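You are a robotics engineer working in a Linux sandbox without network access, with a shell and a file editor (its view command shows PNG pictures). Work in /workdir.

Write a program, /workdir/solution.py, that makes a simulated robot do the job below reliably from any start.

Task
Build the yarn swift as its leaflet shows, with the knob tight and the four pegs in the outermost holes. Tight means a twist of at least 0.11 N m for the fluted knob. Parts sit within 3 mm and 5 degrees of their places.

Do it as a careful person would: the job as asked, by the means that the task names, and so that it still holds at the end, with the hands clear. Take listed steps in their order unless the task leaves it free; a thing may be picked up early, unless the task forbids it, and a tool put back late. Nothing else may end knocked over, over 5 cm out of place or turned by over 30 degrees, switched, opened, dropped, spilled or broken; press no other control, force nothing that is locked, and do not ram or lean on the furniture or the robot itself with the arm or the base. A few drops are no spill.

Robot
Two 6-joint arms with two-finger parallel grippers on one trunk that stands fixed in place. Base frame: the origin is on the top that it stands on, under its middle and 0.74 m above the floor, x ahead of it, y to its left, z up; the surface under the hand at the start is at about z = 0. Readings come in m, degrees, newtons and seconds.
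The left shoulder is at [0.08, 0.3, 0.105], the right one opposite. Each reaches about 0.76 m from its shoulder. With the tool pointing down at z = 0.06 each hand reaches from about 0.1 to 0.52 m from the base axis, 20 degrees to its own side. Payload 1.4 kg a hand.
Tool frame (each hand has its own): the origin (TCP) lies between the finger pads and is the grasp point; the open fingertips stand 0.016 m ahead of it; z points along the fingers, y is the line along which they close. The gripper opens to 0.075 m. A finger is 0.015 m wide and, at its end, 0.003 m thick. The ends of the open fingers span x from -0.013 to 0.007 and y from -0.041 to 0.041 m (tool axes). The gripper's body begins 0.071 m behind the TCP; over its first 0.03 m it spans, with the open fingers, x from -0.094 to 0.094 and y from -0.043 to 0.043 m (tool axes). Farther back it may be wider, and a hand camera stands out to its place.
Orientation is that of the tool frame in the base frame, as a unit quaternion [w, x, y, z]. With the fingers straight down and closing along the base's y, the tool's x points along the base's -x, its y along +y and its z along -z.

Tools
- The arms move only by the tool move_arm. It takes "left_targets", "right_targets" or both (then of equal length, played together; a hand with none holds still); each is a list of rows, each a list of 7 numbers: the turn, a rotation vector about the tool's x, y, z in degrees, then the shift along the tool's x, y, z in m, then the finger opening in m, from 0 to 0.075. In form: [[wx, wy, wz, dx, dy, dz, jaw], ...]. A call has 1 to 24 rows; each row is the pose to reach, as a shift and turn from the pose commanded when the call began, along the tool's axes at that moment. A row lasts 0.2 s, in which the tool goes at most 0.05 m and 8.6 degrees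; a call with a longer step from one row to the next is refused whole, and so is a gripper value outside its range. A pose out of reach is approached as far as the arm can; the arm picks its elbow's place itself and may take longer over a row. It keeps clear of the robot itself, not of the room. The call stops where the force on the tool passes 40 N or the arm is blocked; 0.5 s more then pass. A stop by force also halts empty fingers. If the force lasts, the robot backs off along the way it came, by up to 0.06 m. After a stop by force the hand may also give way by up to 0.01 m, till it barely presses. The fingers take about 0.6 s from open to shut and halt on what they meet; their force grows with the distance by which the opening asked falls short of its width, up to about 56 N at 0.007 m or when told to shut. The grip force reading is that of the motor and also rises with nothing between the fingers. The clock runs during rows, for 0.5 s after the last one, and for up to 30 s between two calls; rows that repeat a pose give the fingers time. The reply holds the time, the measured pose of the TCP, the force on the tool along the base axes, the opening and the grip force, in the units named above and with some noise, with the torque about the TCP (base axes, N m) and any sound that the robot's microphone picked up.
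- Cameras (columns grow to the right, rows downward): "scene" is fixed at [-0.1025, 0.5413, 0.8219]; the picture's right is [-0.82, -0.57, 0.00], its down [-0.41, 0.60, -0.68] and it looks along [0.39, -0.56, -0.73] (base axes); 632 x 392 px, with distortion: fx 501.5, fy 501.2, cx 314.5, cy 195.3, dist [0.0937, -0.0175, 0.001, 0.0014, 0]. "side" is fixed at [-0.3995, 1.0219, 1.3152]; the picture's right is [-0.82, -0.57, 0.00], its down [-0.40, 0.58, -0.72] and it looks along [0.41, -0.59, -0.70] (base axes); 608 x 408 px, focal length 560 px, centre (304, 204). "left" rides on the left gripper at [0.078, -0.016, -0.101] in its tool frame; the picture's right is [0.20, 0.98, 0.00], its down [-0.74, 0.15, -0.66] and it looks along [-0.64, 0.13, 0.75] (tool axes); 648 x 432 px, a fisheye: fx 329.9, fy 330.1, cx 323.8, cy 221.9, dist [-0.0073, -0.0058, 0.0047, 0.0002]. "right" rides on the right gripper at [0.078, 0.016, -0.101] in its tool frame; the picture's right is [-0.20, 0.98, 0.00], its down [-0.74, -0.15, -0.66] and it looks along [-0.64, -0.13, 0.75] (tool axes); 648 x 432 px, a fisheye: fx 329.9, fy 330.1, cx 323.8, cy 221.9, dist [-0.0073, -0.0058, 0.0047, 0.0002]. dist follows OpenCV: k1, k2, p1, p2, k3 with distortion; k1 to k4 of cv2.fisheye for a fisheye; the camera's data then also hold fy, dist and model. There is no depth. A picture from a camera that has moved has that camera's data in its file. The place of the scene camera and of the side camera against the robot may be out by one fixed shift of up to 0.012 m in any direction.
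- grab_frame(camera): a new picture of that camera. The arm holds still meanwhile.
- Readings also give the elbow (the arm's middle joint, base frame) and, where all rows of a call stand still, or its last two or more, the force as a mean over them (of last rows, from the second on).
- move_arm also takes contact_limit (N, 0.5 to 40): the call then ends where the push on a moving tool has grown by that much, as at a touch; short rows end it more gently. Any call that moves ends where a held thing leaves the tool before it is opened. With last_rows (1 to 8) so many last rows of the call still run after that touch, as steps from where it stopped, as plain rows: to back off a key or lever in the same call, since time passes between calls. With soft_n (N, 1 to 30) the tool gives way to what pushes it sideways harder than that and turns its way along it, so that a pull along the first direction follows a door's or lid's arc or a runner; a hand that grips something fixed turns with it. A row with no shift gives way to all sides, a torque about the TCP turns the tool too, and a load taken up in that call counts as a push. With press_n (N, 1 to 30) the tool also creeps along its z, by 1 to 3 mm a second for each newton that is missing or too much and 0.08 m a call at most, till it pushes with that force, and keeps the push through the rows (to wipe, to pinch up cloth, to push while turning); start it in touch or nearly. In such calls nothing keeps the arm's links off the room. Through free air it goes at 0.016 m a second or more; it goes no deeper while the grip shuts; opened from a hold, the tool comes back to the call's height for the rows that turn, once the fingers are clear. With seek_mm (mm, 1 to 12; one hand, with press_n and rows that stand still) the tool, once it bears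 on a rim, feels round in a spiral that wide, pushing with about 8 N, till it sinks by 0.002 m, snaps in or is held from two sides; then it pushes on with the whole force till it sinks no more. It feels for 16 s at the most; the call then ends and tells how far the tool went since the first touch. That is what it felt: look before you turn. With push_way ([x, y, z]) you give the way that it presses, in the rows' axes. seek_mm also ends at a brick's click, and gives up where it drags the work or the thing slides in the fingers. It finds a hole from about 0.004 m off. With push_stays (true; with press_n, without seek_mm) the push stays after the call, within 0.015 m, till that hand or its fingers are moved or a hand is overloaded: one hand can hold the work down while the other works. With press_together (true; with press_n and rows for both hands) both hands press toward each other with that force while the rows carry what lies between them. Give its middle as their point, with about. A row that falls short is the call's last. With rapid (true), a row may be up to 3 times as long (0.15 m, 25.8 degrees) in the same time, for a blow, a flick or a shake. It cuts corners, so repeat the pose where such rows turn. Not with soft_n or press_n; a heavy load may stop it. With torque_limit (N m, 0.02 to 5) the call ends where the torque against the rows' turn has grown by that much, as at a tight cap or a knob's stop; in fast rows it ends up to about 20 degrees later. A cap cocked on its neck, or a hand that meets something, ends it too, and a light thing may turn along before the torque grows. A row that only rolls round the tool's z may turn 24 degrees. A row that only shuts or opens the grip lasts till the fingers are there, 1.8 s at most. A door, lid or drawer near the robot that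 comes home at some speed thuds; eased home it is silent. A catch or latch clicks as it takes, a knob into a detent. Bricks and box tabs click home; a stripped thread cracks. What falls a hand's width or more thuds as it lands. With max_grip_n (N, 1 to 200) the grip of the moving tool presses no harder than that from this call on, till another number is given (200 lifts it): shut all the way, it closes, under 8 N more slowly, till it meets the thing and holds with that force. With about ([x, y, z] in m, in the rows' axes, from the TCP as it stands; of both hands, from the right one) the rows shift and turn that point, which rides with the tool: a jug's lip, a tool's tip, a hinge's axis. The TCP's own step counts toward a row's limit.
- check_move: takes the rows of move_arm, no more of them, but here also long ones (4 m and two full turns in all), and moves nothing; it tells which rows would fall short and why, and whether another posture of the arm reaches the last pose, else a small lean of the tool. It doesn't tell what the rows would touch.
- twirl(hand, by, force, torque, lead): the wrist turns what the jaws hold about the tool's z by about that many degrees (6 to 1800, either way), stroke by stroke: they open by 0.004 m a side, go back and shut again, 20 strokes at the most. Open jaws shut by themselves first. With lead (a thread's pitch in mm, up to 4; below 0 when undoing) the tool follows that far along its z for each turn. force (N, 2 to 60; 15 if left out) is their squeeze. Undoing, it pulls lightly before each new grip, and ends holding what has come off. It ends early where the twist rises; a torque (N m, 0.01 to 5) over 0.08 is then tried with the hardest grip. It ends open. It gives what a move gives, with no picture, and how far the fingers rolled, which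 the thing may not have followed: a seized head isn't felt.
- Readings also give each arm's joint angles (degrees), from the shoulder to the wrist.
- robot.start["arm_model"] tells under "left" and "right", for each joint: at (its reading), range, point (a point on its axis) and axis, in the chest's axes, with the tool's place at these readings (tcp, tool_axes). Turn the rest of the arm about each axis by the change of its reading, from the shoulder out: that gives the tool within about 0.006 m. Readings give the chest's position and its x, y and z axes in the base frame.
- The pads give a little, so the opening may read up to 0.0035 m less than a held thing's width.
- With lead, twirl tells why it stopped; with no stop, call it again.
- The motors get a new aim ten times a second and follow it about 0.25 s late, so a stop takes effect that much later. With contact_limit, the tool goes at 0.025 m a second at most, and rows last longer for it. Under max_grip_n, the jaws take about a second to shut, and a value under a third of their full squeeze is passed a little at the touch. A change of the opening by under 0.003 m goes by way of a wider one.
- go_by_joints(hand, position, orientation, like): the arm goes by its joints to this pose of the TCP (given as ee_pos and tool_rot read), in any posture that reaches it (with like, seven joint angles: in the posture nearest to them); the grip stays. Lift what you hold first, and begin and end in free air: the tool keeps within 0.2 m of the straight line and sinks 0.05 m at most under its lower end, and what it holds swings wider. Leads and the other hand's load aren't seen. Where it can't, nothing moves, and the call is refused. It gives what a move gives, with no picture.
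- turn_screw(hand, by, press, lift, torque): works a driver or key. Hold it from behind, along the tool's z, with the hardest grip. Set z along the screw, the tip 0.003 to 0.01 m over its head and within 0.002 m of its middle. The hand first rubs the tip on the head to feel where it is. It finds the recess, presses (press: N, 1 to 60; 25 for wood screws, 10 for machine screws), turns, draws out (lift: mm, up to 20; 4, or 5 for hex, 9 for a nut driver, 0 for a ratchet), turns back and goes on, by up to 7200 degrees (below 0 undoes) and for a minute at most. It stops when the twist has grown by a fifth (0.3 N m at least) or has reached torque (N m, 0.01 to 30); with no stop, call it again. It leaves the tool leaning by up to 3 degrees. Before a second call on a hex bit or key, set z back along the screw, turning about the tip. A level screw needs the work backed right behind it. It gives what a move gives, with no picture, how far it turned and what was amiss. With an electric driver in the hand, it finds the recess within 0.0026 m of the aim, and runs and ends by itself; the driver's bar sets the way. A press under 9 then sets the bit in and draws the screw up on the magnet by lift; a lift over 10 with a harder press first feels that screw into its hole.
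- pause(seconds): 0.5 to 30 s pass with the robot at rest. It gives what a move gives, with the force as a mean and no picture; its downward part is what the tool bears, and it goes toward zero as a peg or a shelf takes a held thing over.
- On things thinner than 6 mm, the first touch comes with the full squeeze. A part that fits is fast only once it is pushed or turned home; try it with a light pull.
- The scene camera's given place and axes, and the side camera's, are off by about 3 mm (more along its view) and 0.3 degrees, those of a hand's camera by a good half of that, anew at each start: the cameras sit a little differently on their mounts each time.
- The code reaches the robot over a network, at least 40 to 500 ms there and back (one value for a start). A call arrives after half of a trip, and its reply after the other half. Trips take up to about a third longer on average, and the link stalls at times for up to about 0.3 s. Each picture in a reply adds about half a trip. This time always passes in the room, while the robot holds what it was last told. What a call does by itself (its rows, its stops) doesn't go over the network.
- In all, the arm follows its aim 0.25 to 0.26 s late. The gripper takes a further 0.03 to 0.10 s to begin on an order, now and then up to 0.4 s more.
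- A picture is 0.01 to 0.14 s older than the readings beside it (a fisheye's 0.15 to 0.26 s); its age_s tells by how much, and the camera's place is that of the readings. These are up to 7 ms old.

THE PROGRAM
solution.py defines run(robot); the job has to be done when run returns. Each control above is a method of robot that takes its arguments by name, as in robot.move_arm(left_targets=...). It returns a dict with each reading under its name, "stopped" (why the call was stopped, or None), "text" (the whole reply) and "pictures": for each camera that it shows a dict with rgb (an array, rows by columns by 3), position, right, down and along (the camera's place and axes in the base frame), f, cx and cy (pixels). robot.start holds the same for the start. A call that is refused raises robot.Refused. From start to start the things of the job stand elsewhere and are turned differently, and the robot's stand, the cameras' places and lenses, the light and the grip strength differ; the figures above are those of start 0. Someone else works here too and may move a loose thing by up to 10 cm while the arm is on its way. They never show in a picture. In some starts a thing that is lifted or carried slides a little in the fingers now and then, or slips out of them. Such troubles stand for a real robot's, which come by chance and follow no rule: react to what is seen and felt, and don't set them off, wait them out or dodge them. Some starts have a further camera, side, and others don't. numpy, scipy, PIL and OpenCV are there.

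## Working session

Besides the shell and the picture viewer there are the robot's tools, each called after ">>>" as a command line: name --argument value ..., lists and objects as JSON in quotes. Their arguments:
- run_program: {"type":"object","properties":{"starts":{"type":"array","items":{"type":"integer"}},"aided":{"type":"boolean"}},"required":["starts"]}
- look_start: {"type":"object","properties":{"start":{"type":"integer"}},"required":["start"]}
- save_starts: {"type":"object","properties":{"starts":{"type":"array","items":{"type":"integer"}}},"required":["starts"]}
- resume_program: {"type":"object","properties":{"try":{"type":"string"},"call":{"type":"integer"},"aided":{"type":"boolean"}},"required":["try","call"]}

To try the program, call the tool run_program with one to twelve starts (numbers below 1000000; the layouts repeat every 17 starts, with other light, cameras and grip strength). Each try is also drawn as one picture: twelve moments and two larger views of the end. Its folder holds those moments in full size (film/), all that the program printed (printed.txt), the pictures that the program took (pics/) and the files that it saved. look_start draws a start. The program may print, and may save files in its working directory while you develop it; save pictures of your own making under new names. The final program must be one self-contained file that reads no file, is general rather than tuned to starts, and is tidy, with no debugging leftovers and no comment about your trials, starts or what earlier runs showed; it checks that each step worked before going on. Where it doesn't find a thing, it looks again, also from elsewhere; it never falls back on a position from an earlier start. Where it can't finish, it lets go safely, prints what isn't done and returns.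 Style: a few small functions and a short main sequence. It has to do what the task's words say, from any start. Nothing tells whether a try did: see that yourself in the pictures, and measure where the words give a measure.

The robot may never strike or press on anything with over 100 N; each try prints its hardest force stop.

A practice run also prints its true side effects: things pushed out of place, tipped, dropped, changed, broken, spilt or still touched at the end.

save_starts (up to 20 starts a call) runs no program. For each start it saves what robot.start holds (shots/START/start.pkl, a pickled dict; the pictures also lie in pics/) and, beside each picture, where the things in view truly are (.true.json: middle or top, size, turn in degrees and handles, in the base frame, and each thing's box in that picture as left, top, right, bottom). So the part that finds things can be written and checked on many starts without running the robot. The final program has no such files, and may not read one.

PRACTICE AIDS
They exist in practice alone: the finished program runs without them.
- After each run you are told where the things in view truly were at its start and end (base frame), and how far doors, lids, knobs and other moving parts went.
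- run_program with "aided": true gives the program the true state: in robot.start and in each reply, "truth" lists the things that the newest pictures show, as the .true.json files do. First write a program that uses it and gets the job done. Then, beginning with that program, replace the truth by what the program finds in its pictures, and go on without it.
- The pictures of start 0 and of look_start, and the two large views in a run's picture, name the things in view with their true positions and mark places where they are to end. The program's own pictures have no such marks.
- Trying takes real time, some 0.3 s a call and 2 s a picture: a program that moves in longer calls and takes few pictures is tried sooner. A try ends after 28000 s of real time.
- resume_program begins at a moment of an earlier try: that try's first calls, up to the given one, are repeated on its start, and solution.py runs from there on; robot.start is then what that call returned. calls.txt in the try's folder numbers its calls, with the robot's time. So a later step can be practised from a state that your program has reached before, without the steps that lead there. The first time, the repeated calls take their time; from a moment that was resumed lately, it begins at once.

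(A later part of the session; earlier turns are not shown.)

```bash
cd /workdir/runs; cat > /workdir/dev/tr.sh <<'EOF'
#!/bin/bash
# tr.sh run_start from to [width]
awk -v a=$2 -v b=$3 '$1>=a && $1<=b' /workdir/runs/$1*/trace.txt | sed -E 's/ (blo|spa|was|kno)[0-9]+\/[0-9]+//g; s/ w [0-9.]+ *$//; s/lower arm/low/g; s/upper arm/upp/g; s/^ *([0-9]+) +[0-9]+ +/\1 /; s/put>//' | cut -c1-${4:-230}
EOF
chmod +x ../dev/tr.sh; ../dev/tr.sh 020_start38 455 572 | grep -v "settle\|travel"
```

```text
455 LOOK pick foo100/16 low95/71 upp100/65 peg69/13 peg73/63 peg96/27 peg*85/60 guess 45 0.84 inhand [49.8 -0.2 103.6] peg err [-3.4 0.9 0.9] tilt 5.4/0
455 === PUT peg left [122.9 93.2 52.9] posture [-73.05 0.21 0.17 11.06 26.92 -0.23]
458 LOOK align foo97/39 low92/55 upp100/93 peg100/54 peg*100/60 guess 3 0.96 inhand [40.3 0.7 108.3] off [3.2 -8.6 33.3] peg err [1.5 -0.4 0.1] tilt 6.6/7 upp err [1.2 -0.1 -0.6] tilt 1.0/0 yaw 0.4
465 LOOK align foo91/40 low92/55 upp100/87 peg100/47 peg*90/60 guess 0 1.00 inhand [39.8 0.8 109.1] off [-1.5 0.2 18.2] peg err [2.3 -1.9 -0.8] tilt 0.5/1 upp err [1.5 0.7 -0.7] tilt 0.9/0 yaw 0.6
472 LOOK align foo91/40 low94/55 upp99/86 peg100/46 peg*88/61 guess 0 0.98 inhand [39.7 0.9 109.6] off [-0.8 0.5 17.9] peg err [2.5 -2.4 -0.3] tilt 0.5/1 upp err [1.4 0.6 -0.7] tilt 0.9/0 yaw 0.6
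477 LOOK align foo91/40 low97/55 upp100/86 peg100/46 peg*90/60 guess 0 0.99 inhand [39.6 1.0 110.0] off [-0.5 0.7 18.6] peg err [2.8 -2.2 -0.6] tilt 0.5/2 upp err [1.6 0.1 -0.7] tilt 0.9/0 yaw 0.5
482 LOOK align foo89/40 low97/55 upp98/87 peg100/46 peg*92/61 guess 0 1.01 inhand [39.8 1.0 110.2] off [-0.5 -0.2 19.3] peg err [2.7 -2.4 -0.9] tilt 0.9/2 upp err [1.5 0.1 -0.7] tilt 1.0/0 yaw 0.4
483 l lower 4 tcp [118.5 96.6 175.4] lag [0.2 0.6 -0.6 0.1 0.0 -0.3] miss [0.5 -0.4 0.2]
484 LOOK lower foo87/40 low98/55 upp99/84 peg63/45 peg*90/60 guess 0 1.00 inhand [39.8 0.9 110.4] off [-0.7 1.6 15.6] peg err [3.1 -2.5 -0.8] tilt 0.9/2 upp err [1.3 0.2 -1.6] tilt 2.9/3 yaw -0.1
484 !!! the peg does not go down; trying again
485 l recover>rise 5 tcp [118.2 96.8 209.0] lag [0.3 0.7 -0.9 0.3 0.0 -0.4] miss [0.3 -0.1 -0.8]
485 === PUT peg left [123.7 90.6 43.0] posture [-75.08 0.21 0.16 12.38 23.01 2.84]
487 LOOK align foo87/40 low93/55 upp98/88 peg100/54 peg*88/60 guess 0 0.97 inhand [40.2 0.8 110.4] off [-1.1 -0.7 22.8] peg err [3.1 -2.3 -1.5] tilt 2.5/4 upp err [1.2 -0.0 -0.7] tilt 1.1/0 yaw -0.4
494 LOOK align foo89/40 low97/55 upp100/86 peg100/47 peg*92/60 guess 0 1.01 inhand [40.2 0.9 110.5] off [-1.4 -0.4 19.5] peg err [3.7 -2.9 -1.8] tilt 1.1/3 upp err [1.7 1.0 -0.8] tilt 1.1/0 yaw -0.2
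498 LOOK align foo92/40 low95/55 upp100/85 peg100/46 peg*89/60 guess 0 0.98 inhand [40.1 1.0 110.7] off [-0.2 0.4 18.4] peg err [4.3 -3.3 -2.0] tilt 0.9/3 upp err [1.6 0.5 -0.8] tilt 1.1/0 yaw -0.2
499 l lower 4 tcp [119.1 97.0 175.9] lag [-0.1 0.4 -0.4 -0.0 0.4 -0.3] miss [0.3 -0.4 0.5]
500 LOOK lower foo89/40 low98/55 upp100/87 peg85/44 peg*85/60 guess 0 1.01 inhand [40.0 0.9 110.8] off [-0.5 0.9 15.0] peg err [3.9 -3.2 -1.6] tilt 0.9/3 upp err [1.2 0.3 -1.7] tilt 2.6/2 yaw 0.0
500 !!! the peg does not go down; trying again
501 l recover>rise 5 tcp [117.8 97.7 201.5] lag [0.1 0.8 -1.0 0.2 0.3 -0.5] miss [-0.5 0.5 -0.9]
501 === PUT peg left [123.8 90.3 43.7] posture [-75.39 0.21 0.16 27.91 24.10 2.31]
503 LOOK align foo91/40 low99/65 upp96/100 peg*85/60 guess 0 0.95 inhand [40.0 0.9 110.8] off [0.0 -2.4 24.4] peg err [4.0 -2.5 -2.2] tilt 2.7/4 upp err [1.5 0.1 -0.7] tilt 1.1/0 yaw -0.3
506 LOOK align foo92/40 low98/64 upp98/96 peg*90/60 guess 0 0.99 inhand [40.0 0.9 110.9] off [-0.6 -0.0 18.7] peg err [5.3 -2.0 -1.9] tilt 1.0/3 upp err [2.0 0.6 -0.7] tilt 1.1/0 yaw -0.2
507 l lower 4 tcp [117.7 96.3 175.9] lag [0.2 0.7 -0.5 0.2 -0.0 -0.4] miss [0.1 -0.2 0.5]
508 LOOK lower foo88/40 low97/63 upp96/96 peg*86/60 guess 0 0.99 inhand [40.0 0.8 110.9] off [-0.8 1.1 15.2] peg err [5.5 -2.1 -2.1] tilt 1.0/3 upp err [2.4 0.7 -1.6] tilt 2.8/2 yaw 0.1
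508 !!! the peg does not go down; trying again
509 l recover>rise 5 tcp [117.1 96.9 202.2] lag [0.3 1.0 -1.2 0.5 -0.0 -0.5] miss [-0.2 0.6 -1.5]
509 === PUT peg left [125.0 90.6 43.1] posture [-74.45 0.21 0.16 -3.29 22.90 3.12]
511 LOOK align foo100/24 low97/56 upp99/81 peg100/54 peg*86/60 guess 0 0.96 inhand [40.3 0.7 110.9] off [-0.3 0.6 23.8] peg err [3.2 -3.2 -1.7] tilt 2.9/4 upp err [2.1 0.4 -0.6] tilt 1.2/0 yaw -0.1
516 LOOK align foo100/26 low98/56 upp98/81 peg100/55 peg*87/60 guess 0 0.97 inhand [40.3 0.8 110.9] off [-0.7 0.0 18.9] peg err [3.6 -3.2 -1.4] tilt 1.3/3 upp err [2.4 0.3 -0.6] tilt 1.3/0 yaw -0.1
522 LOOK align foo100/26 low99/56 upp98/81 peg100/55 peg*86/60 guess 0 0.94 inhand [40.1 0.9 111.1] off [-0.9 0.1 19.2] peg err [3.5 -4.2 -1.2] tilt 1.3/3 upp err [2.2 0.1 -0.7] tilt 1.4/0 yaw -0.1
524 LOOK align foo100/26 low97/56 upp98/81 peg100/55 peg*86/60 guess 0 0.96 inhand [40.1 0.9 111.1] off [-0.8 0.4 19.2] peg err [3.5 -4.0 -1.2] tilt 1.4/3 upp err [2.3 -0.0 -0.7] tilt 1.4/0 yaw -0.1
529 LOOK align foo100/25 low98/56 upp98/81 peg100/55 peg*90/60 guess 0 0.99 inhand [40.4 0.7 111.0] off [0.1 -0.2 18.9] peg err [2.5 -4.4 -1.1] tilt 1.4/3 upp err [2.0 -0.8 -0.7] tilt 1.5/0 yaw -0.3
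530 l lower 4 tcp [119.8 98.3 177.4] lag [-0.1 0.4 -0.1 -0.5 0.3 -0.7] miss [0.1 -0.4 1.4]
531 LOOK lower foo100/28 low99/57 upp99/80 peg93/55 peg*86/60 guess 0 0.99 inhand [40.3 0.7 111.0] off [-0.9 0.5 13.7] peg err [4.1 -3.5 -1.7] tilt 1.4/4 upp err [1.8 0.3 -1.9] tilt 2.4/2 yaw 0.1
531 !!! the peg does not go down; trying again
532 l recover>rise 4 tcp [119.2 98.1 203.2] lag [-0.1 0.7 -0.7 0.1 0.3 -1.0] miss [0.1 -0.6 0.2]
532 === PUT peg left [194.2 128.9 48.4] posture [-52.71 0.21 0.17 -9.54 24.65 2.10]
534 LOOK align foo100/40 low98/57 upp99/111 peg100/14 peg*86/61 guess 0 0.97 inhand [40.2 0.8 111.1] off [-0.7 -2.4 27.8] peg err [4.8 -2.5 -2.1] tilt 2.4/4 upp err [2.0 0.9 -0.8] tilt 1.1/0 yaw -0.1
537 LOOK align foo97/40 low98/57 upp99/105 peg100/5 peg*85/59 guess 0 0.95 inhand [40.1 0.8 111.2] off [-0.8 -0.0 18.3] peg err [4.8 -3.0 -1.3] tilt 1.0/3 upp err [1.9 1.0 -0.7] tilt 1.1/0 yaw -0.1
540 LOOK align foo97/40 low99/57 upp98/105 peg100/6 peg*84/59 guess 0 0.93 inhand [40.4 0.8 111.1] off [-0.3 0.4 18.8] peg err [4.1 -2.6 -1.9] tilt 1.0/3 upp err [1.9 0.9 -0.7] tilt 1.1/0 yaw -0.0
541 l lower 4 tcp [189.6 136.2 178.8] lag [-0.1 0.4 0.1 -0.2 0.4 -0.6] miss [0.5 -0.8 2.3]
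542 LOOK lower foo89/40 low98/57 upp98/102 peg100/4 peg*86/59 guess 0 0.99 inhand [40.3 0.7 111.2] off [-0.2 0.6 14.4] peg err [4.1 -3.3 -2.1] tilt 1.4/4 upp err [1.4 0.2 -1.4] tilt 3.3/3 yaw -0.3
542 !!! the peg does not go down; trying again
543 l recover>rise 5 tcp [189.8 135.8 207.1] lag [0.2 0.5 -0.8 0.4 -0.2 -0.5] miss [0.7 -0.3 -1.4]
543 === PUT peg left [194.6 128.0 45.9] posture [-53.70 0.21 0.16 -8.47 23.69 3.68]
545 LOOK align foo95/40 low98/57 upp99/107 peg78/14 peg*88/59 guess 0 0.97 inhand [40.2 0.8 111.2] off [-0.7 -0.7 25.5] peg err [4.8 -3.4 -1.9] tilt 3.1/5 upp err [1.9 -0.7 -0.4] tilt 0.9/0 yaw -0.5
552 LOOK align foo95/40 low96/57 upp99/104 peg100/7 peg*84/59 guess 0 0.93 inhand [40.3 0.8 111.2] off [-1.2 0.6 19.4] peg err [4.5 -3.3 -1.9] tilt 0.8/3 upp err [2.3 0.1 -0.4] tilt 0.9/0 yaw -0.3
559 LOOK align foo97/40 low97/57 upp98/105 peg100/5 peg*86/60 guess 0 0.94 inhand [40.5 0.7 111.2] off [-0.2 0.3 19.2] peg err [4.2 -3.5 -1.0] tilt 0.8/3 upp err [2.0 -0.5 -0.4] tilt 0.9/0 yaw -0.4
560 l lower 4 tcp [188.8 135.7 178.6] lag [0.0 0.2 0.0 -0.4 0.2 -0.3] miss [-1.2 0.5 1.6]
561 LOOK lower foo89/40 low96/57 upp94/105 peg*76/60 guess 0 0.97 inhand [40.5 0.5 111.1] off [-0.6 2.0 14.2] peg err [4.3 -3.1 -1.9] tilt 0.9/3 upp err [1.1 0.1 -1.1] tilt 3.2/3 yaw -0.2
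561 !!! the peg does not go down; trying again
562 l recover>rise 5 tcp [187.1 136.1 205.9] lag [0.3 0.5 -0.6 0.2 -0.2 -0.3] miss [-1.1 0.2 -0.2]
562 === PUT peg left [377.3 48.8 50.7] posture [-39.04 0.40 0.17 -22.73 22.33 3.39]
564 LOOK align low96/55 peg90/20 peg*80/57 guess 45 0.78 inhand [35.6 3.7 113.4] off [-5.6 0.1 28.9] peg err [7.6 -3.2 -1.4] tilt 4.4/3 low err [1.6 0.9 -0.0] tilt 2.1/0 yaw 0.6
571 LOOK align low76/56 peg88/36 peg*67/37 guess 45 0.81 inhand [19.8 7.3 124.4] off [-18.1 -3.0 12.9] peg err [13.8 -10.5 -6.7] tilt 10.4/1 low err [2.5 0.9 -0.1] tilt 0.4/0 yaw 0.4
571 !!! a pose is out of the left arm's reach; trying again
572 l recover>rise 4 tcp [367.6 54.8 212.4] lag [0.3 1.3 -1.9 1.1 0.3 -0.3] miss [-1.5 0.5 1.8]
572 === PUT peg left [267.1 394.7 9.1] posture [24.43 0.22 0.14 0.95 11.40 -3.13]
```

```bash
cd /workdir/dev; wc -l src/*; cat src/10_geometry.py
```

```text
  215 src/10_geometry.py
  148 src/20_filter.py
  224 src/30_vision.py
  221 src/40_search.py
  412 src/50_plan.py
  176 src/60_motion.py
  278 src/70_job.py
 1674 total
"""Builds the yarn swift: spacer, crossed arms, washer and knob on the bolt, then the four pegs.

One Kalman filter holds the errors of both robot arms and the poses of all parts. It is fed by
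fitting the outlines of the parts to the pictures of the hand cameras. Grips and paths are chosen
against that model, and every step is looked at before the next one begins.
Lengths are in metres, angles in degrees, and poses are 4 x 4 matrices.
"""
import cv2
import numpy as np
from numpy.linalg import inv, norm
from scipy.optimize import linear_sum_assignment
from scipy.spatial.transform import Rotation


class Trouble(Exception):
    """A step did not go as planned."""


# ---------------------------------------------------------------- poses and arm kinematics

X, Y, Z = range(3)


def shift(x=0.0, y=0.0, z=0.0):
    offset = np.stack(np.broadcast_arrays(x, y, z), -1)
    pose = np.tile(np.eye(4), offset.shape[:-1] + (1, 1))
    pose[..., :3, 3] = offset
    return pose


def turn(axis, degrees):
    angle, i, j = np.radians(degrees), (axis + 1) % 3, (axis + 2) % 3
    pose = np.tile(np.eye(4), np.shape(angle) + (1, 1))
    pose[..., i, i] = pose[..., j, j] = np.cos(angle)
    pose[..., j, i], pose[..., i, j] = np.sin(angle), -np.sin(angle)
    return pose


def apply(pose, points):
    return np.asarray(points) @ np.swapaxes(pose[..., :3, :3], -1, -2) + pose[..., None, :3, 3]


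def origin(pose):
    return pose[..., :3, 3]


def pose_of(position, axes):
    pose = shift(*position)
    pose[:3, :3] = axes
    return pose


def from_twist(twist):
    return pose_of(twist[:3], Rotation.from_rotvec(twist[3:], degrees=True).as_matrix())


def to_twist(pose):
    return np.r_[origin(pose), Rotation.from_matrix(pose[:3, :3]).as_rotvec(degrees=True)]


def adjoint(pose):
    """Maps a small twist in the axes of a pose to the axes of its parent."""
    axes, matrix = pose[:3, :3], np.zeros((6, 6))
    matrix[:3, :3] = matrix[3:, 3:] = axes
    matrix[:3, 3:] = np.radians(np.cross(origin(pose), axes.T).T)
    return matrix


def angle_of(y, x):
    return np.degrees(np.arctan2(y, x))


def heading_of(pose):
    return angle_of(pose[Y, X], pose[X, X])


def wrap(degrees):
    return (degrees + 180) % 360 - 180


def ramp(value, zero, one):
    return np.clip((value - zero) / (one - zero), 0, 1)


DOWN = turn(Y, 180)
LINKS = [(np.eye(4), Z), (shift(0.02), Y), (shift(z=0.264) @ turn(Y, -90), Y),
         (shift(0.245, 0, 0.06) @ turn(Y, -90), Y), (shift(z=-0.074), X), (DOWN, Z)]
FLANGE = shift(0.044, 0, 0.1662)
JOINT_LOW = np.array([-148, -88, 28, -88, -88, -118])
JOINT_HIGH = np.array([148, 118, 175, 88, 88, 118])


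def link_poses(joints):
    """The poses of the six links and of the tool, seen from the shoulder."""
    poses = [np.eye(4)]
    for k, (link, axis) in enumerate(LINKS):
        poses.append(poses[-1] @ link @ turn(axis, joints[..., k]))
    return poses[1:] + [poses[-1] @ FLANGE]


def joints_for(tool):
    """The joint angles for a tool pose seen from the shoulder; NaN where it is too far."""
    wrist = origin(tool @ inv(FLANGE))
    yaw = angle_of(wrist[..., 1], wrist[..., 0])
    axes = turn(Z, -yaw) @ tool
    pitch = angle_of(-axes[..., 0, 2], -axes[..., 2, 2])
    swing = np.degrees(np.arcsin(np.clip(axes[..., 1, 2], -1, 1)))
    roll = angle_of(axes[..., 1, 0], axes[..., 1, 1])
    out = np.hypot(wrist[..., 0], wrist[..., 1]) - 0.02 + 0.074 * np.sin(np.radians(pitch))
    up = wrist[..., 2] + 0.074 * np.cos(np.radians(pitch))
    upper, fore = 0.264, np.hypot(0.245, 0.06)
    cosine = (out ** 2 + up ** 2 - upper ** 2 - fore ** 2) / (2 * upper * fore)
    bend = np.arccos(np.where(abs(cosine) <= 1, cosine, np.nan))
    shoulder = angle_of(out, up) - angle_of(fore * np.sin(bend), upper + fore * np.cos(bend))
    elbow = np.degrees(bend) + angle_of(0.06, 0.245)
    return np.stack([yaw, shoulder, elbow, pitch + 180 - shoulder - elbow, swing, roll], -1)


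# ---------------------------------------------------------------- shapes of the parts

def ring(radius, count, height=0.0):
    angle = (np.arange(count) + 0.5) * 2 * np.pi / count
    return np.stack([radius * np.cos(angle), radius * np.sin(angle), np.full(count, height)], 1)


def densify(polygon, step=0.001):
    closed = np.vstack([polygon, polygon[:1]])
    along = np.r_[0, np.cumsum(norm(np.diff(closed, axis=0), axis=1))]
    stops = np.arange(0, along[-1], step)
    return np.stack([np.interp(stops, along, closed[:, k]) for k in range(3)], 1)


class Solid:
    """A box with rounded upright corners and rounded edges: a bar, a drum or a ball."""

    def __init__(self, colour, length, width, bottom, top, corner, edge=0.0, lobes=None):
        self.colour, self.corner, self.edge = colour, corner, edge
        self.middle = np.array([0, 0, (bottom + top) / 2])
        self.half = np.array([length, width, top - bottom]) / 2
        self.core = self.half - [corner, corner, edge]
        level = ring(1, 96)
        plan = np.sign(level) * self.core + (corner - edge) * level
        if lobes is not None:
            centres = ring(corner - lobes, 6)
            plan = centres[np.argmax(level @ centres.T, 1)] + (lobes - edge) * level
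        rise = np.radians(np.r_[-90:0:15, -1, 1, 15:91:15])[:, None, None]
        height = (np.sign(rise) * self.core[Z] + edge * np.sin(rise)) * [0, 0, 1]
        self.vertices = (self.middle + plan + edge * np.cos(rise) * level + height).reshape(-1, 3)

    def distance(self, points):
        x, y, z = np.moveaxis(abs(points - self.middle) - self.core, -1, 0)
        flat = np.hypot(np.maximum(x, 0), np.maximum(y, 0)) + np.minimum(np.maximum(x, y), 0)
        flat -= self.corner - self.edge
        inside = np.minimum(np.maximum(flat, z), 0)
        return np.hypot(np.maximum(flat, 0), np.maximum(z, 0)) + inside - self.edge

    def depth(self, eye, rays):
        """How far the rays go till they meet this solid; infinite where they miss it."""
        along = rays @ (self.middle - eye)
        near = np.flatnonzero(norm(eye + along[:, None] * rays - self.middle, axis=1) < norm(self.half))
        depth, gone = np.full(len(rays), np.inf), np.maximum(along[near] - norm(self.half), 0)
        for _ in range(12 if len(near) else 0):
            gap = self.distance(eye + gone[:, None] * rays[near])
            gone = gone + gap
            depth[near] = np.where(gap < 0.001, gone, np.inf)
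        return depth

    def outline(self, eye):
        ahead = self.middle + np.clip(eye - self.middle, -self.half, self.half) - eye
        right = np.cross(ahead, [0.48, 0.6, 0.64])
        seen = (self.vertices - eye) @ np.array([right, np.cross(ahead, right) / norm(ahead), ahead]).T
        hull = cv2.convexHull(np.float32(1000 * seen[:, :2] / seen[:, 2:]), returnPoints=False)
        return densify(self.vertices[hull[:, 0]])


class Hole:
    """The rim of a hole in a top face or, with a depth, what can be seen through the hole."""

    def __init__(self, colour, radius, x, height, depth=0.0):
        self.colour, self.radius, self.depth = colour, radius, depth
        self.middle, self.rim = np.array([x, 0, height]), ring(radius, 64)

    def outline(self, eye):
        eye = eye - self.middle
        wall_seen = self.rim @ eye < self.radius ** 2
        points = self.rim - np.outer(wall_seen, [0, 0, self.depth])
        other_end = np.where(wall_seen, 0, -self.depth)
        passing = eye + (points - eye) * ((other_end - eye[Z]) / (points[:, Z] - eye[Z]))[:, None]
        return self.middle + points[norm(passing[:, :2], axis=1) < 1.001 * self.radius]


def drum(colour, radius, bottom, top, edge=0.0, lobes=None):
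    return Solid(colour, 2 * radius, 2 * radius, bottom, top, radius, edge, lobes)


def bar_shapes(floor_of_middle_hole):
    holes = [Hole("light wood", 0.0052, x, 0.02) for x in BAR_HOLES]
    return [Solid("light wood", 0.44, 0.0337, 0, 0.02, 0.008, 0.0015),
            Hole("light wood", 0.0052, 0, floor_of_middle_hole)] + holes


BAR_HOLES = (0.2, -0.2, 0.16, -0.16, 0.12, -0.12)
BLOCK_HOLES = (-0.0675, -0.0225, 0.0225, 0.0675)
BOLT_TOP = 0.09
SHAPES = {
    "foot": [drum("dark wood", 0.08, 0, 0.026, 0.008), drum(None, 0.005, 0.026, BOLT_TOP)],
    "lower arm": bar_shapes(0.01),
    "upper arm": bar_shapes(0.02),
    "block": [Solid("light wood", 0.19, 0.05, 0, 0.024, 0.004, 0.002)],
    "spacer": [drum("black", 0.0238, 0, 0.022, 0.0005)],
    "washer": [drum("white", 0.0186, 0, 0.008, 0.001), Hole("white", 0.0055, 0, 0.0075, 0.007)],
    "knob": [drum("red", 0.018, 0.007, 0.026, 0.002, lobes=0.004), drum("red", 0.0097, 0, 0.007)],
    "peg": [drum("dark wood", 0.007, 0.015, 0.11), drum("dark wood", 0.0104, 0.1046, 0.1254, 0.0104),
            drum("dark wood", 0.0045, 0, 0.015)],
}
```

```bash
cd /workdir/dev; cat src/20_filter.py; cat src/30_vision.py
```

```text
# ---------------------------------------------------------------- what is known about the poses

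def spread(x=0.0, y=0.0, z=0.0, rx=0.0, ry=0.0, rz=0.0):
    """Standard deviations of a pose along and about its own axes, given in mm and degrees."""
    return np.array([x / 1000, y / 1000, z / 1000, rx, ry, rz])


class Belief:
    """An error-state Kalman filter over a tree of frames."""

    SIZE = 6 * 32

    def __init__(self):
        self.frames, self.covariance = [], np.zeros((self.SIZE, self.SIZE))

    def save(self):
        return self.covariance.copy(), [(frame.parent, frame.offset) for frame in self.frames]

    def restore(self, saved, correction=None):
        self.covariance = saved[0].copy()
        for frame, (parent, offset) in zip(self.frames, saved[1]):
            frame.parent, frame.offset = parent, offset
            if correction is not None and correction[frame.rows].any():
                frame.offset = offset @ from_twist(correction[frame.rows])

    def posterior(self, information):
        covariance = np.linalg.solve(np.eye(self.SIZE) + self.covariance @ information, self.covariance)
        return (covariance + covariance.T) / 2

    def observe(self, frame, reference, pose, deviation):
        """Takes in that the frame has this pose in the reference; a deviation of 0 leaves it open."""
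        weight = np.where(deviation > 0, 1 / np.maximum(deviation, 1e-9) ** 2, 0)
        rows = inv(adjoint(frame.pose)) @ (frame.jacobian() - reference.jacobian())
        miss = to_twist(inv(frame.pose) @ reference.pose @ pose)
        self.covariance = self.posterior(rows.T * weight @ rows)
        self.restore(self.save(), self.covariance @ (rows.T * weight @ miss))


class Frame:
    """A pose in the tree: that of its parent, then a given step, then an uncertain offset."""

    def __init__(self, belief, parent, given=np.eye(4), deviation=spread()):
        self.belief, self.given = belief, given
        self.rows = slice(6 * len(belief.frames), 6 * len(belief.frames) + 6)
        belief.frames.append(self)
        self.reset(parent, np.eye(4), deviation)

    @property
    def pose(self):
        step = self.given @ self.offset
        return self.parent.pose @ step if self.parent else step

    def jacobian(self):
        matrix = self.parent.jacobian() if self.parent else np.zeros((6, Belief.SIZE))
        matrix[:, self.rows] = adjoint(self.pose)
        return matrix

    def rides_on(self, other):
        return self is other or (self.parent is not None and self.parent.rides_on(other))

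    def reset(self, parent, offset, deviation):
        self.parent, self.offset = parent, offset
        self.loosen(deviation, keep=0.0)

    def loosen(self, deviation, keep=1.0):
        covariance = self.belief.covariance
        covariance[self.rows] *= keep
        covariance[:, self.rows] *= keep
        covariance[self.rows, self.rows] += np.diag(deviation ** 2)

    def jostle(self, deviation):
        """Like loosen, but along and about the axes of the parent."""
        change = inv(adjoint(self.offset)) * deviation
        self.belief.covariance[self.rows, self.rows] += change @ change.T

    def attach(self, parent):
        """Changes the parent and keeps the pose and all that is known about it."""
        change = np.eye(Belief.SIZE)
        change[self.rows] = inv(adjoint(self.pose)) @ (self.jacobian() - parent.jacobian())
        self.belief.covariance = change @ self.belief.covariance @ change.T
        self.offset, self.parent = inv(parent.pose) @ self.pose, parent


class Part(Frame):
    """A part of the kit. It has no parent as long as its place is not known."""

    def __init__(self, belief, kind):
        super().__init__(belief, None)
        self.become(kind)

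    def become(self, kind):
        self.kind, self.shapes = kind, SHAPES[kind]
        self.solids = [shape for shape in self.shapes if isinstance(shape, Solid)]


class Arm:
    """The model of one robot arm, with the errors of its base, its joints and its camera."""

    PLAY = spread(0.7, 0.7, 0.7, 0.2, 0.2, 0.2)

    def __init__(self, table, name, start):
        belief, self.name, self.side = table.belief, name, 1 if name == "left" else -1
        self.stand = shift(0.06, 0.3 * self.side, 0.105)
        self.park = np.array([0, 0.17, 0.2, 0, 30, 0])
        self.base = link = Frame(belief, table, self.stand, spread(13, 6, 7, 0.5, 1, 0.4))
        self.links = []
        for (_, axis), error in zip(LINKS, (0.5, 0.7, 0.8, 3, 2, 2.5)):
            link = Frame(belief, link, deviation=error * np.eye(6)[3 + axis])
            self.links.append(link)
        self.tool = Frame(belief, link, FLANGE, self.PLAY)
        tool = self.read_tool(start)
        self.mount = inv(tool) @ camera_pose(start["pictures"][name])
        self.camera = Frame(belief, self.tool, self.mount, spread(1.5, 1.5, 1.5, 0.25, 0.25, 0.25))
        self.joints = joints_for(inv(self.stand) @ tool)
        self.note(tool)
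        belief.observe(self.tool, table, tool, spread(4, 4, 4))

    def read_tool(self, reply):
        w, x, y, z = reply[self.name + "_tool_rot"]
        return pose_of(reply[self.name + "_ee_pos"], Rotation.from_quat([x, y, z, w]).as_matrix())

    def note(self, read_tool):
        self.latest = read_tool
        self.take(read_tool)

    def take(self, read_tool):
        """Follows a reading. The farther the arm has gone, the less is known of its play."""
        joints = joints_for(inv(self.stand) @ read_tool)
        keep = 0.99 * np.exp(-norm(joints - self.joints) / 25)
        self.joints = joints
        for frame, (link, axis), angle in zip(self.links, LINKS, joints):
            frame.given = link @ turn(axis, angle)
        self.tool.offset = from_twist(keep * to_twist(self.tool.offset))
        self.tool.loosen(np.sqrt(1 - keep ** 2) * self.PLAY, keep)

    def errors(self):
        return np.array([to_twist(frame.offset)[3 + axis] for frame, (_, axis) in zip(self.links, LINKS)])

    def readings_at(self, tools):
        """What the joints read when the tool truly has these poses."""
        return joints_for(inv(self.base.pose) @ tools @ inv(self.tool.offset)) - self.errors()


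def camera_pose(picture):
    axes = np.array([picture["right"], picture["down"], picture["along"]]).T
    return pose_of(picture["position"], Rotation.from_matrix(axes).as_matrix())


# ---------------------------------------------------------------- pictures

BLEED = 0.6  # pixels by which blur carries an edge to its dark side, for each unit of contrast
FINGER = np.array([[6, 0, 16], [-7, 0, 16], [6, 3, 16], [-7, 3, 16], [6, 0, -66], [6, 30, -50],
                   [6, 30, -66], [-55, 0, -52], [-55, 30, -66], [-55, 0, -66]]) / 1000


def sample(image, pixels):
    pixels = np.float32(pixels)
    return cv2.remap(image, pixels[..., 0], pixels[..., 1], cv2.INTER_LINEAR)


def likeness(colour, tones):
    """How well pixels fit a colour. Tones are red - green, green - blue and green, as logarithms
    and with those of the table taken off."""
    red, yellow, light = np.moveaxis(tones, -1, 0)
    warm = red + yellow
    if colour == "table":
        return ramp(abs(warm), 0.14, 0.07) * ramp(light, -1.0, -0.7)
    if colour == "black":
        return ramp(light, -0.5, -0.8) * ramp(warm, 0.55, 0.4)
    if colour == "white":
        return (ramp(light, -1.3, -0.9) + ramp(light, -0.35, 0)) / 2 * ramp(warm, 0.06, 0.14) * ramp(warm, 0.55, 0.4)
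    if colour == "red":
        return ramp(red - yellow, 0.3, 0.6)
    wood = ramp(warm, 0.3, 0.5) * ramp(red - yellow, 0.5, 0.3)
    return wood * (ramp(light, -1.3, -0.8) if colour == "light wood" else ramp(light, -0.1, -0.45))


class View:
    """A picture of a hand camera."""

    def __init__(self, arm, picture, jaw, earlier=None):
        self.arm, self.read_tool = arm, camera_pose(picture) @ inv(arm.mount)
        self.focal, self.centre = [picture["f"], picture["fy"]], [picture["cx"], picture["cy"]]
        self.distortion = np.r_[picture["dist"][::-1], 1]
        rgb = cv2.GaussianBlur(np.float32(picture["rgb"]), (0, 0), 0.7)
        self.clear = self.clear_area(rgb, jaw)
        red, green, blue = np.moveaxis(np.log(rgb + 8), -1, 0)
        tones = np.stack([red - green, green - blue, green], -1)
        self.table = self.table_tone(tones, earlier)
        self.tones = tones - self.table

    def pixels(self, points):
        """Projects points that are given in the camera's axes."""
        radius = np.hypot(points[..., 0], points[..., 1]) + 1e-12
        angle = np.arctan2(radius, points[..., 2])
        scale = angle * np.polyval(self.distortion, np.minimum(angle, 1.4) ** 2) / radius
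        return points[..., :2] * scale[..., None] * self.focal + self.centre

    def clear_area(self, rgb, jaw):
        """Where neither the gripper nor the rim of the lens is in the way."""
        height, width = rgb.shape[:2]
        rows, columns = np.mgrid[:height, :width]
        clear = np.uint8(np.hypot(columns - self.centre[0], rows - self.centre[1]) < 0.54 * width)
        clear[int(0.75 * height):, int(0.17 * width):int(0.83 * width)] = 0
        for side in (1, -1):
            finger = (FINGER + [0, jaw / 2, 0]) * [1, side, 1]
            corners = self.pixels(apply(inv(self.arm.mount @ self.arm.camera.offset), finger))
            cv2.fillConvexPoly(clear, cv2.convexHull(np.int32(corners)), 0)
        return np.float32(cv2.erode(clear, np.ones((11, 11)), borderValue=0))

    def table_tone(self, tones, earlier):
        """The table is the bluest large surface. Its hue stays, its brightness follows the exposure."""
        tones = cv2.blur(tones, (5, 5))[::4, ::4][self.clear[::4, ::4] > 0]
        tones = tones[tones[:, 2] > np.log(60)]
        warm = tones[:, 0] + tones[:, 1]
        if earlier is None:
            return np.median(tones[warm < np.percentile(warm, 8) + 0.1], 0)
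        table = tones[abs(warm - earlier[0] - earlier[1]) < 0.06]
        return np.float32([*earlier[:2], np.median(table[:, 2])]) if len(table) > 300 else earlier

    def recall(self):
        """Sets the arm's model to the moment of this picture and gives the camera's pose."""
        self.arm.take(self.read_tool)
        return self.arm.camera.pose


class Trace:
    """The visible points of one outline, and where the picture has edges near them."""

    def __init__(self, view, camera, part, shape, points):
        self.view, self.part, self.shape = view, part, shape
        pixels = view.pixels(apply(inv(camera), points))
        tangent = np.roll(pixels, -1, 0) - np.roll(pixels, 1, 0)
        length = norm(tangent, axis=1) + 1e-9
        self.points, self.pixels = points, pixels
        self.normals = tangent[:, ::-1] * [1, -1] / length[:, None]
        spaced = np.diff(np.cumsum(length) // 6, prepend=-1) > 0
        self.select(spaced & (sample(view.clear, pixels[None])[0] > 0.99))

    def select(self, chosen):
        self.points, self.pixels, self.normals = self.points[chosen], self.pixels[chosen], self.normals[chosen]

    def linearise(self, camera):
        """How each point moves across the outline, in pixels, with a twist of its part."""
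        nudged = self.view.pixels(apply(inv(camera), self.points + 1e-5 * np.eye(3)[:, None]))
        slope = np.einsum("kni,ni->nk", nudged - self.pixels, self.normals) / 1e-5
        self.slopes = np.hstack([slope, np.radians(np.cross(self.points, slope))])
        self.jacobian = self.part.jacobian() - self.view.arm.camera.jacobian()

    def search(self, covariance, widest, narrowing):
        """Finds the best edge across the outline at each point, within what the belief allows."""
        doubt = np.einsum("ni,ij,nj->n", self.slopes, self.jacobian @ covariance @ self.jacobian.T, self.slopes)
        self.window = np.clip(narrowing * np.minimum(2 * np.sqrt(abs(doubt)), widest), 1.5, None)
        steps = np.arange(-4 - int(1.5 * self.window.max()), 5 + int(1.5 * self.window.max()))
        across = self.pixels[:, None] + steps[:, None] * self.normals[:, None]
        sideways = self.normals[:, None, ::-1] * [1, -1]
        tones = sum(sample(self.view.tones, across + k * sideways) for k in (-1, 0, 1)) / 3
        contrast = norm((tones[:, 2:] - tones[:, :-2]) * [2, 2, 0.7], axis=2)
        fit = likeness(self.shape.colour, tones)
        strength = contrast[:, 1:-1] * fit[:, :-4] * (1 - 0.6 * fit[:, 4:])
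        strength *= (contrast[:, 1:-1] >= contrast[:, :-2]) & (contrast[:, 1:-1] >= contrast[:, 2:])
        strength *= sample(self.view.clear, across[:, 2:-2])
        best = np.argmax(np.sqrt(strength) * np.exp(-0.3 * (steps[2:-2] / self.window[:, None]) ** 2), 1)
        each = np.arange(len(best))
        before, peak, after = (contrast[each, best + k] for k in range(3))
        between = 0.5 * (before - after) / np.minimum(before - 2 * peak + after, -1e-6)
        bleed = BLEED * (tones[each, best + 4, 2] - tones[each, best, 2])
        self.misses = steps[best + 2] + np.clip(between, -0.5, 0.5) + bleed
        self.found = strength[each, best] > 0.09

    def evidence(self, step):
        """Information matrix and vector, with outliers and a common widening of the outline left out."""
        rest = self.misses - self.slopes @ (self.jacobian @ step)
        weight = self.found / (1 + (rest / (0.45 * self.window)) ** 2)
        weight /= (0.3 * self.window) ** 2 * max(1, len(rest) / 25)
        rows = np.hstack([self.slopes, self.misses[:, None]])
        mean = weight @ rows
        sums = rows.T * weight @ rows - np.outer(mean, mean) / (weight.sum() + 1 / 0.5 ** 2)
        return self.jacobian.T @ sums[:6, :6] @ self.jacobian, self.jacobian.T @ sums[:6, 6]

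    def agrees(self):
        return self.found & (abs(self.misses) < 1.5)


def visible_traces(view, parts, others):
    """The outlines of the parts, less what is hidden or lies before something of the same colour."""
    camera, traces = view.arm.camera.pose, []
    for part in parts:
        pose = part.pose
        outlines = [(shape, shape.outline(origin(inv(pose) @ camera))) for shape in part.shapes if shape.colour]
        traces += [Trace(view, camera, part, shape, apply(pose, points)) for shape, points in outlines if len(points)]
    traces = [trace for trace in traces if len(trace.points)]
    if not traces:
        return []
    rays = np.vstack([trace.points for trace in traces]) - origin(camera)
    reach = norm(rays, axis=1)
    owner = np.repeat(np.arange(len(traces)), [len(trace.points) for trace in traces])
    visible = reach < 0.75
    for part in others:
        seen = inv(part.pose)
        for solid in part.solids:
            depth = solid.depth(origin(seen @ camera), rays / reach[:, None] @ seen[:3, :3].T)
            itself = [t.part is part and (t.shape is solid or isinstance(t.shape, Hole)) for t in traces]
            alike = [t.shape.colour == solid.colour and isinstance(t.shape, Solid) for t in traces]
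            limit = np.where(np.array(alike)[owner], 10, reach - 0.003)
            visible &= np.array(itself)[owner] | (depth > limit)
    for k, trace in enumerate(traces):
        trace.select(visible[owner == k])
    return [trace for trace in traces if len(trace.points) >= 4]


def fit_outlines(belief, view, parts, others, widest):
    """Corrects the belief till the outlines of the parts lie on the edges of the picture."""
    saved, correction, narrowing, fine_rounds = belief.save(), np.zeros(Belief.SIZE), 1.0, 0
    covariance, traces = belief.covariance, []
    while fine_rounds < 2:
        traces, step = visible_traces(view, parts, others), np.zeros(Belief.SIZE)
        if not traces:
            break
        for trace in traces:
            trace.linearise(view.arm.camera.pose)
            trace.search(belief.covariance, widest, narrowing)
        for _ in range(3):
            matrix, vector = map(sum, zip(*(trace.evidence(step) for trace in traces)))
            covariance = belief.posterior(matrix)
            step = covariance @ (vector + matrix @ correction) - correction
        correction += step
        belief.restore(saved, correction)
        narrowing *= 0.6
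        fine_rounds += max(trace.window.max() for trace in traces) <= 2
    belief.covariance = covariance
    return traces


def support(traces):
    """How much of the outlines lies on edges, and how much should; long outlines count less."""
    weights = np.array([min(len(trace.points), 40) for trace in traces])
    return np.array([weights @ [trace.agrees().mean() for trace in traces], weights.sum()])


def share(traces):
    agreeing, expected = support(traces)
    return agreeing / max(expected, 1)


def of_part(traces, part):
    return [trace for trace in traces if trace.part is part]


def doubtful(traces, least):
    return [part for part in {trace.part for trace in traces} if share(of_part(traces, part)) < least]


def digest(belief, view, parts, others):
    """Takes in a picture and gives the traces. Parts that are not where they should be have no say."""
    view.recall()
    before, fits = belief.save(), []
    for widest in (4, 40):
        belief.restore(before)
        traces = fit_outlines(belief, view, parts, others, widest)
        fits.append((support(traces)[0] - widest / 20, widest, traces, belief.save()))
        if not doubtful(traces, 0.7):
            break
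    _, widest, traces, after = max(fits, key=lambda fit: fit[0])
    astray = doubtful(traces, 0.45)
    belief.restore(before if astray else after)
    if astray:
        traces = [trace for trace in traces if trace.part in astray]
        traces += fit_outlines(belief, view, [part for part in parts if part not in astray], others, widest)
    return traces
```

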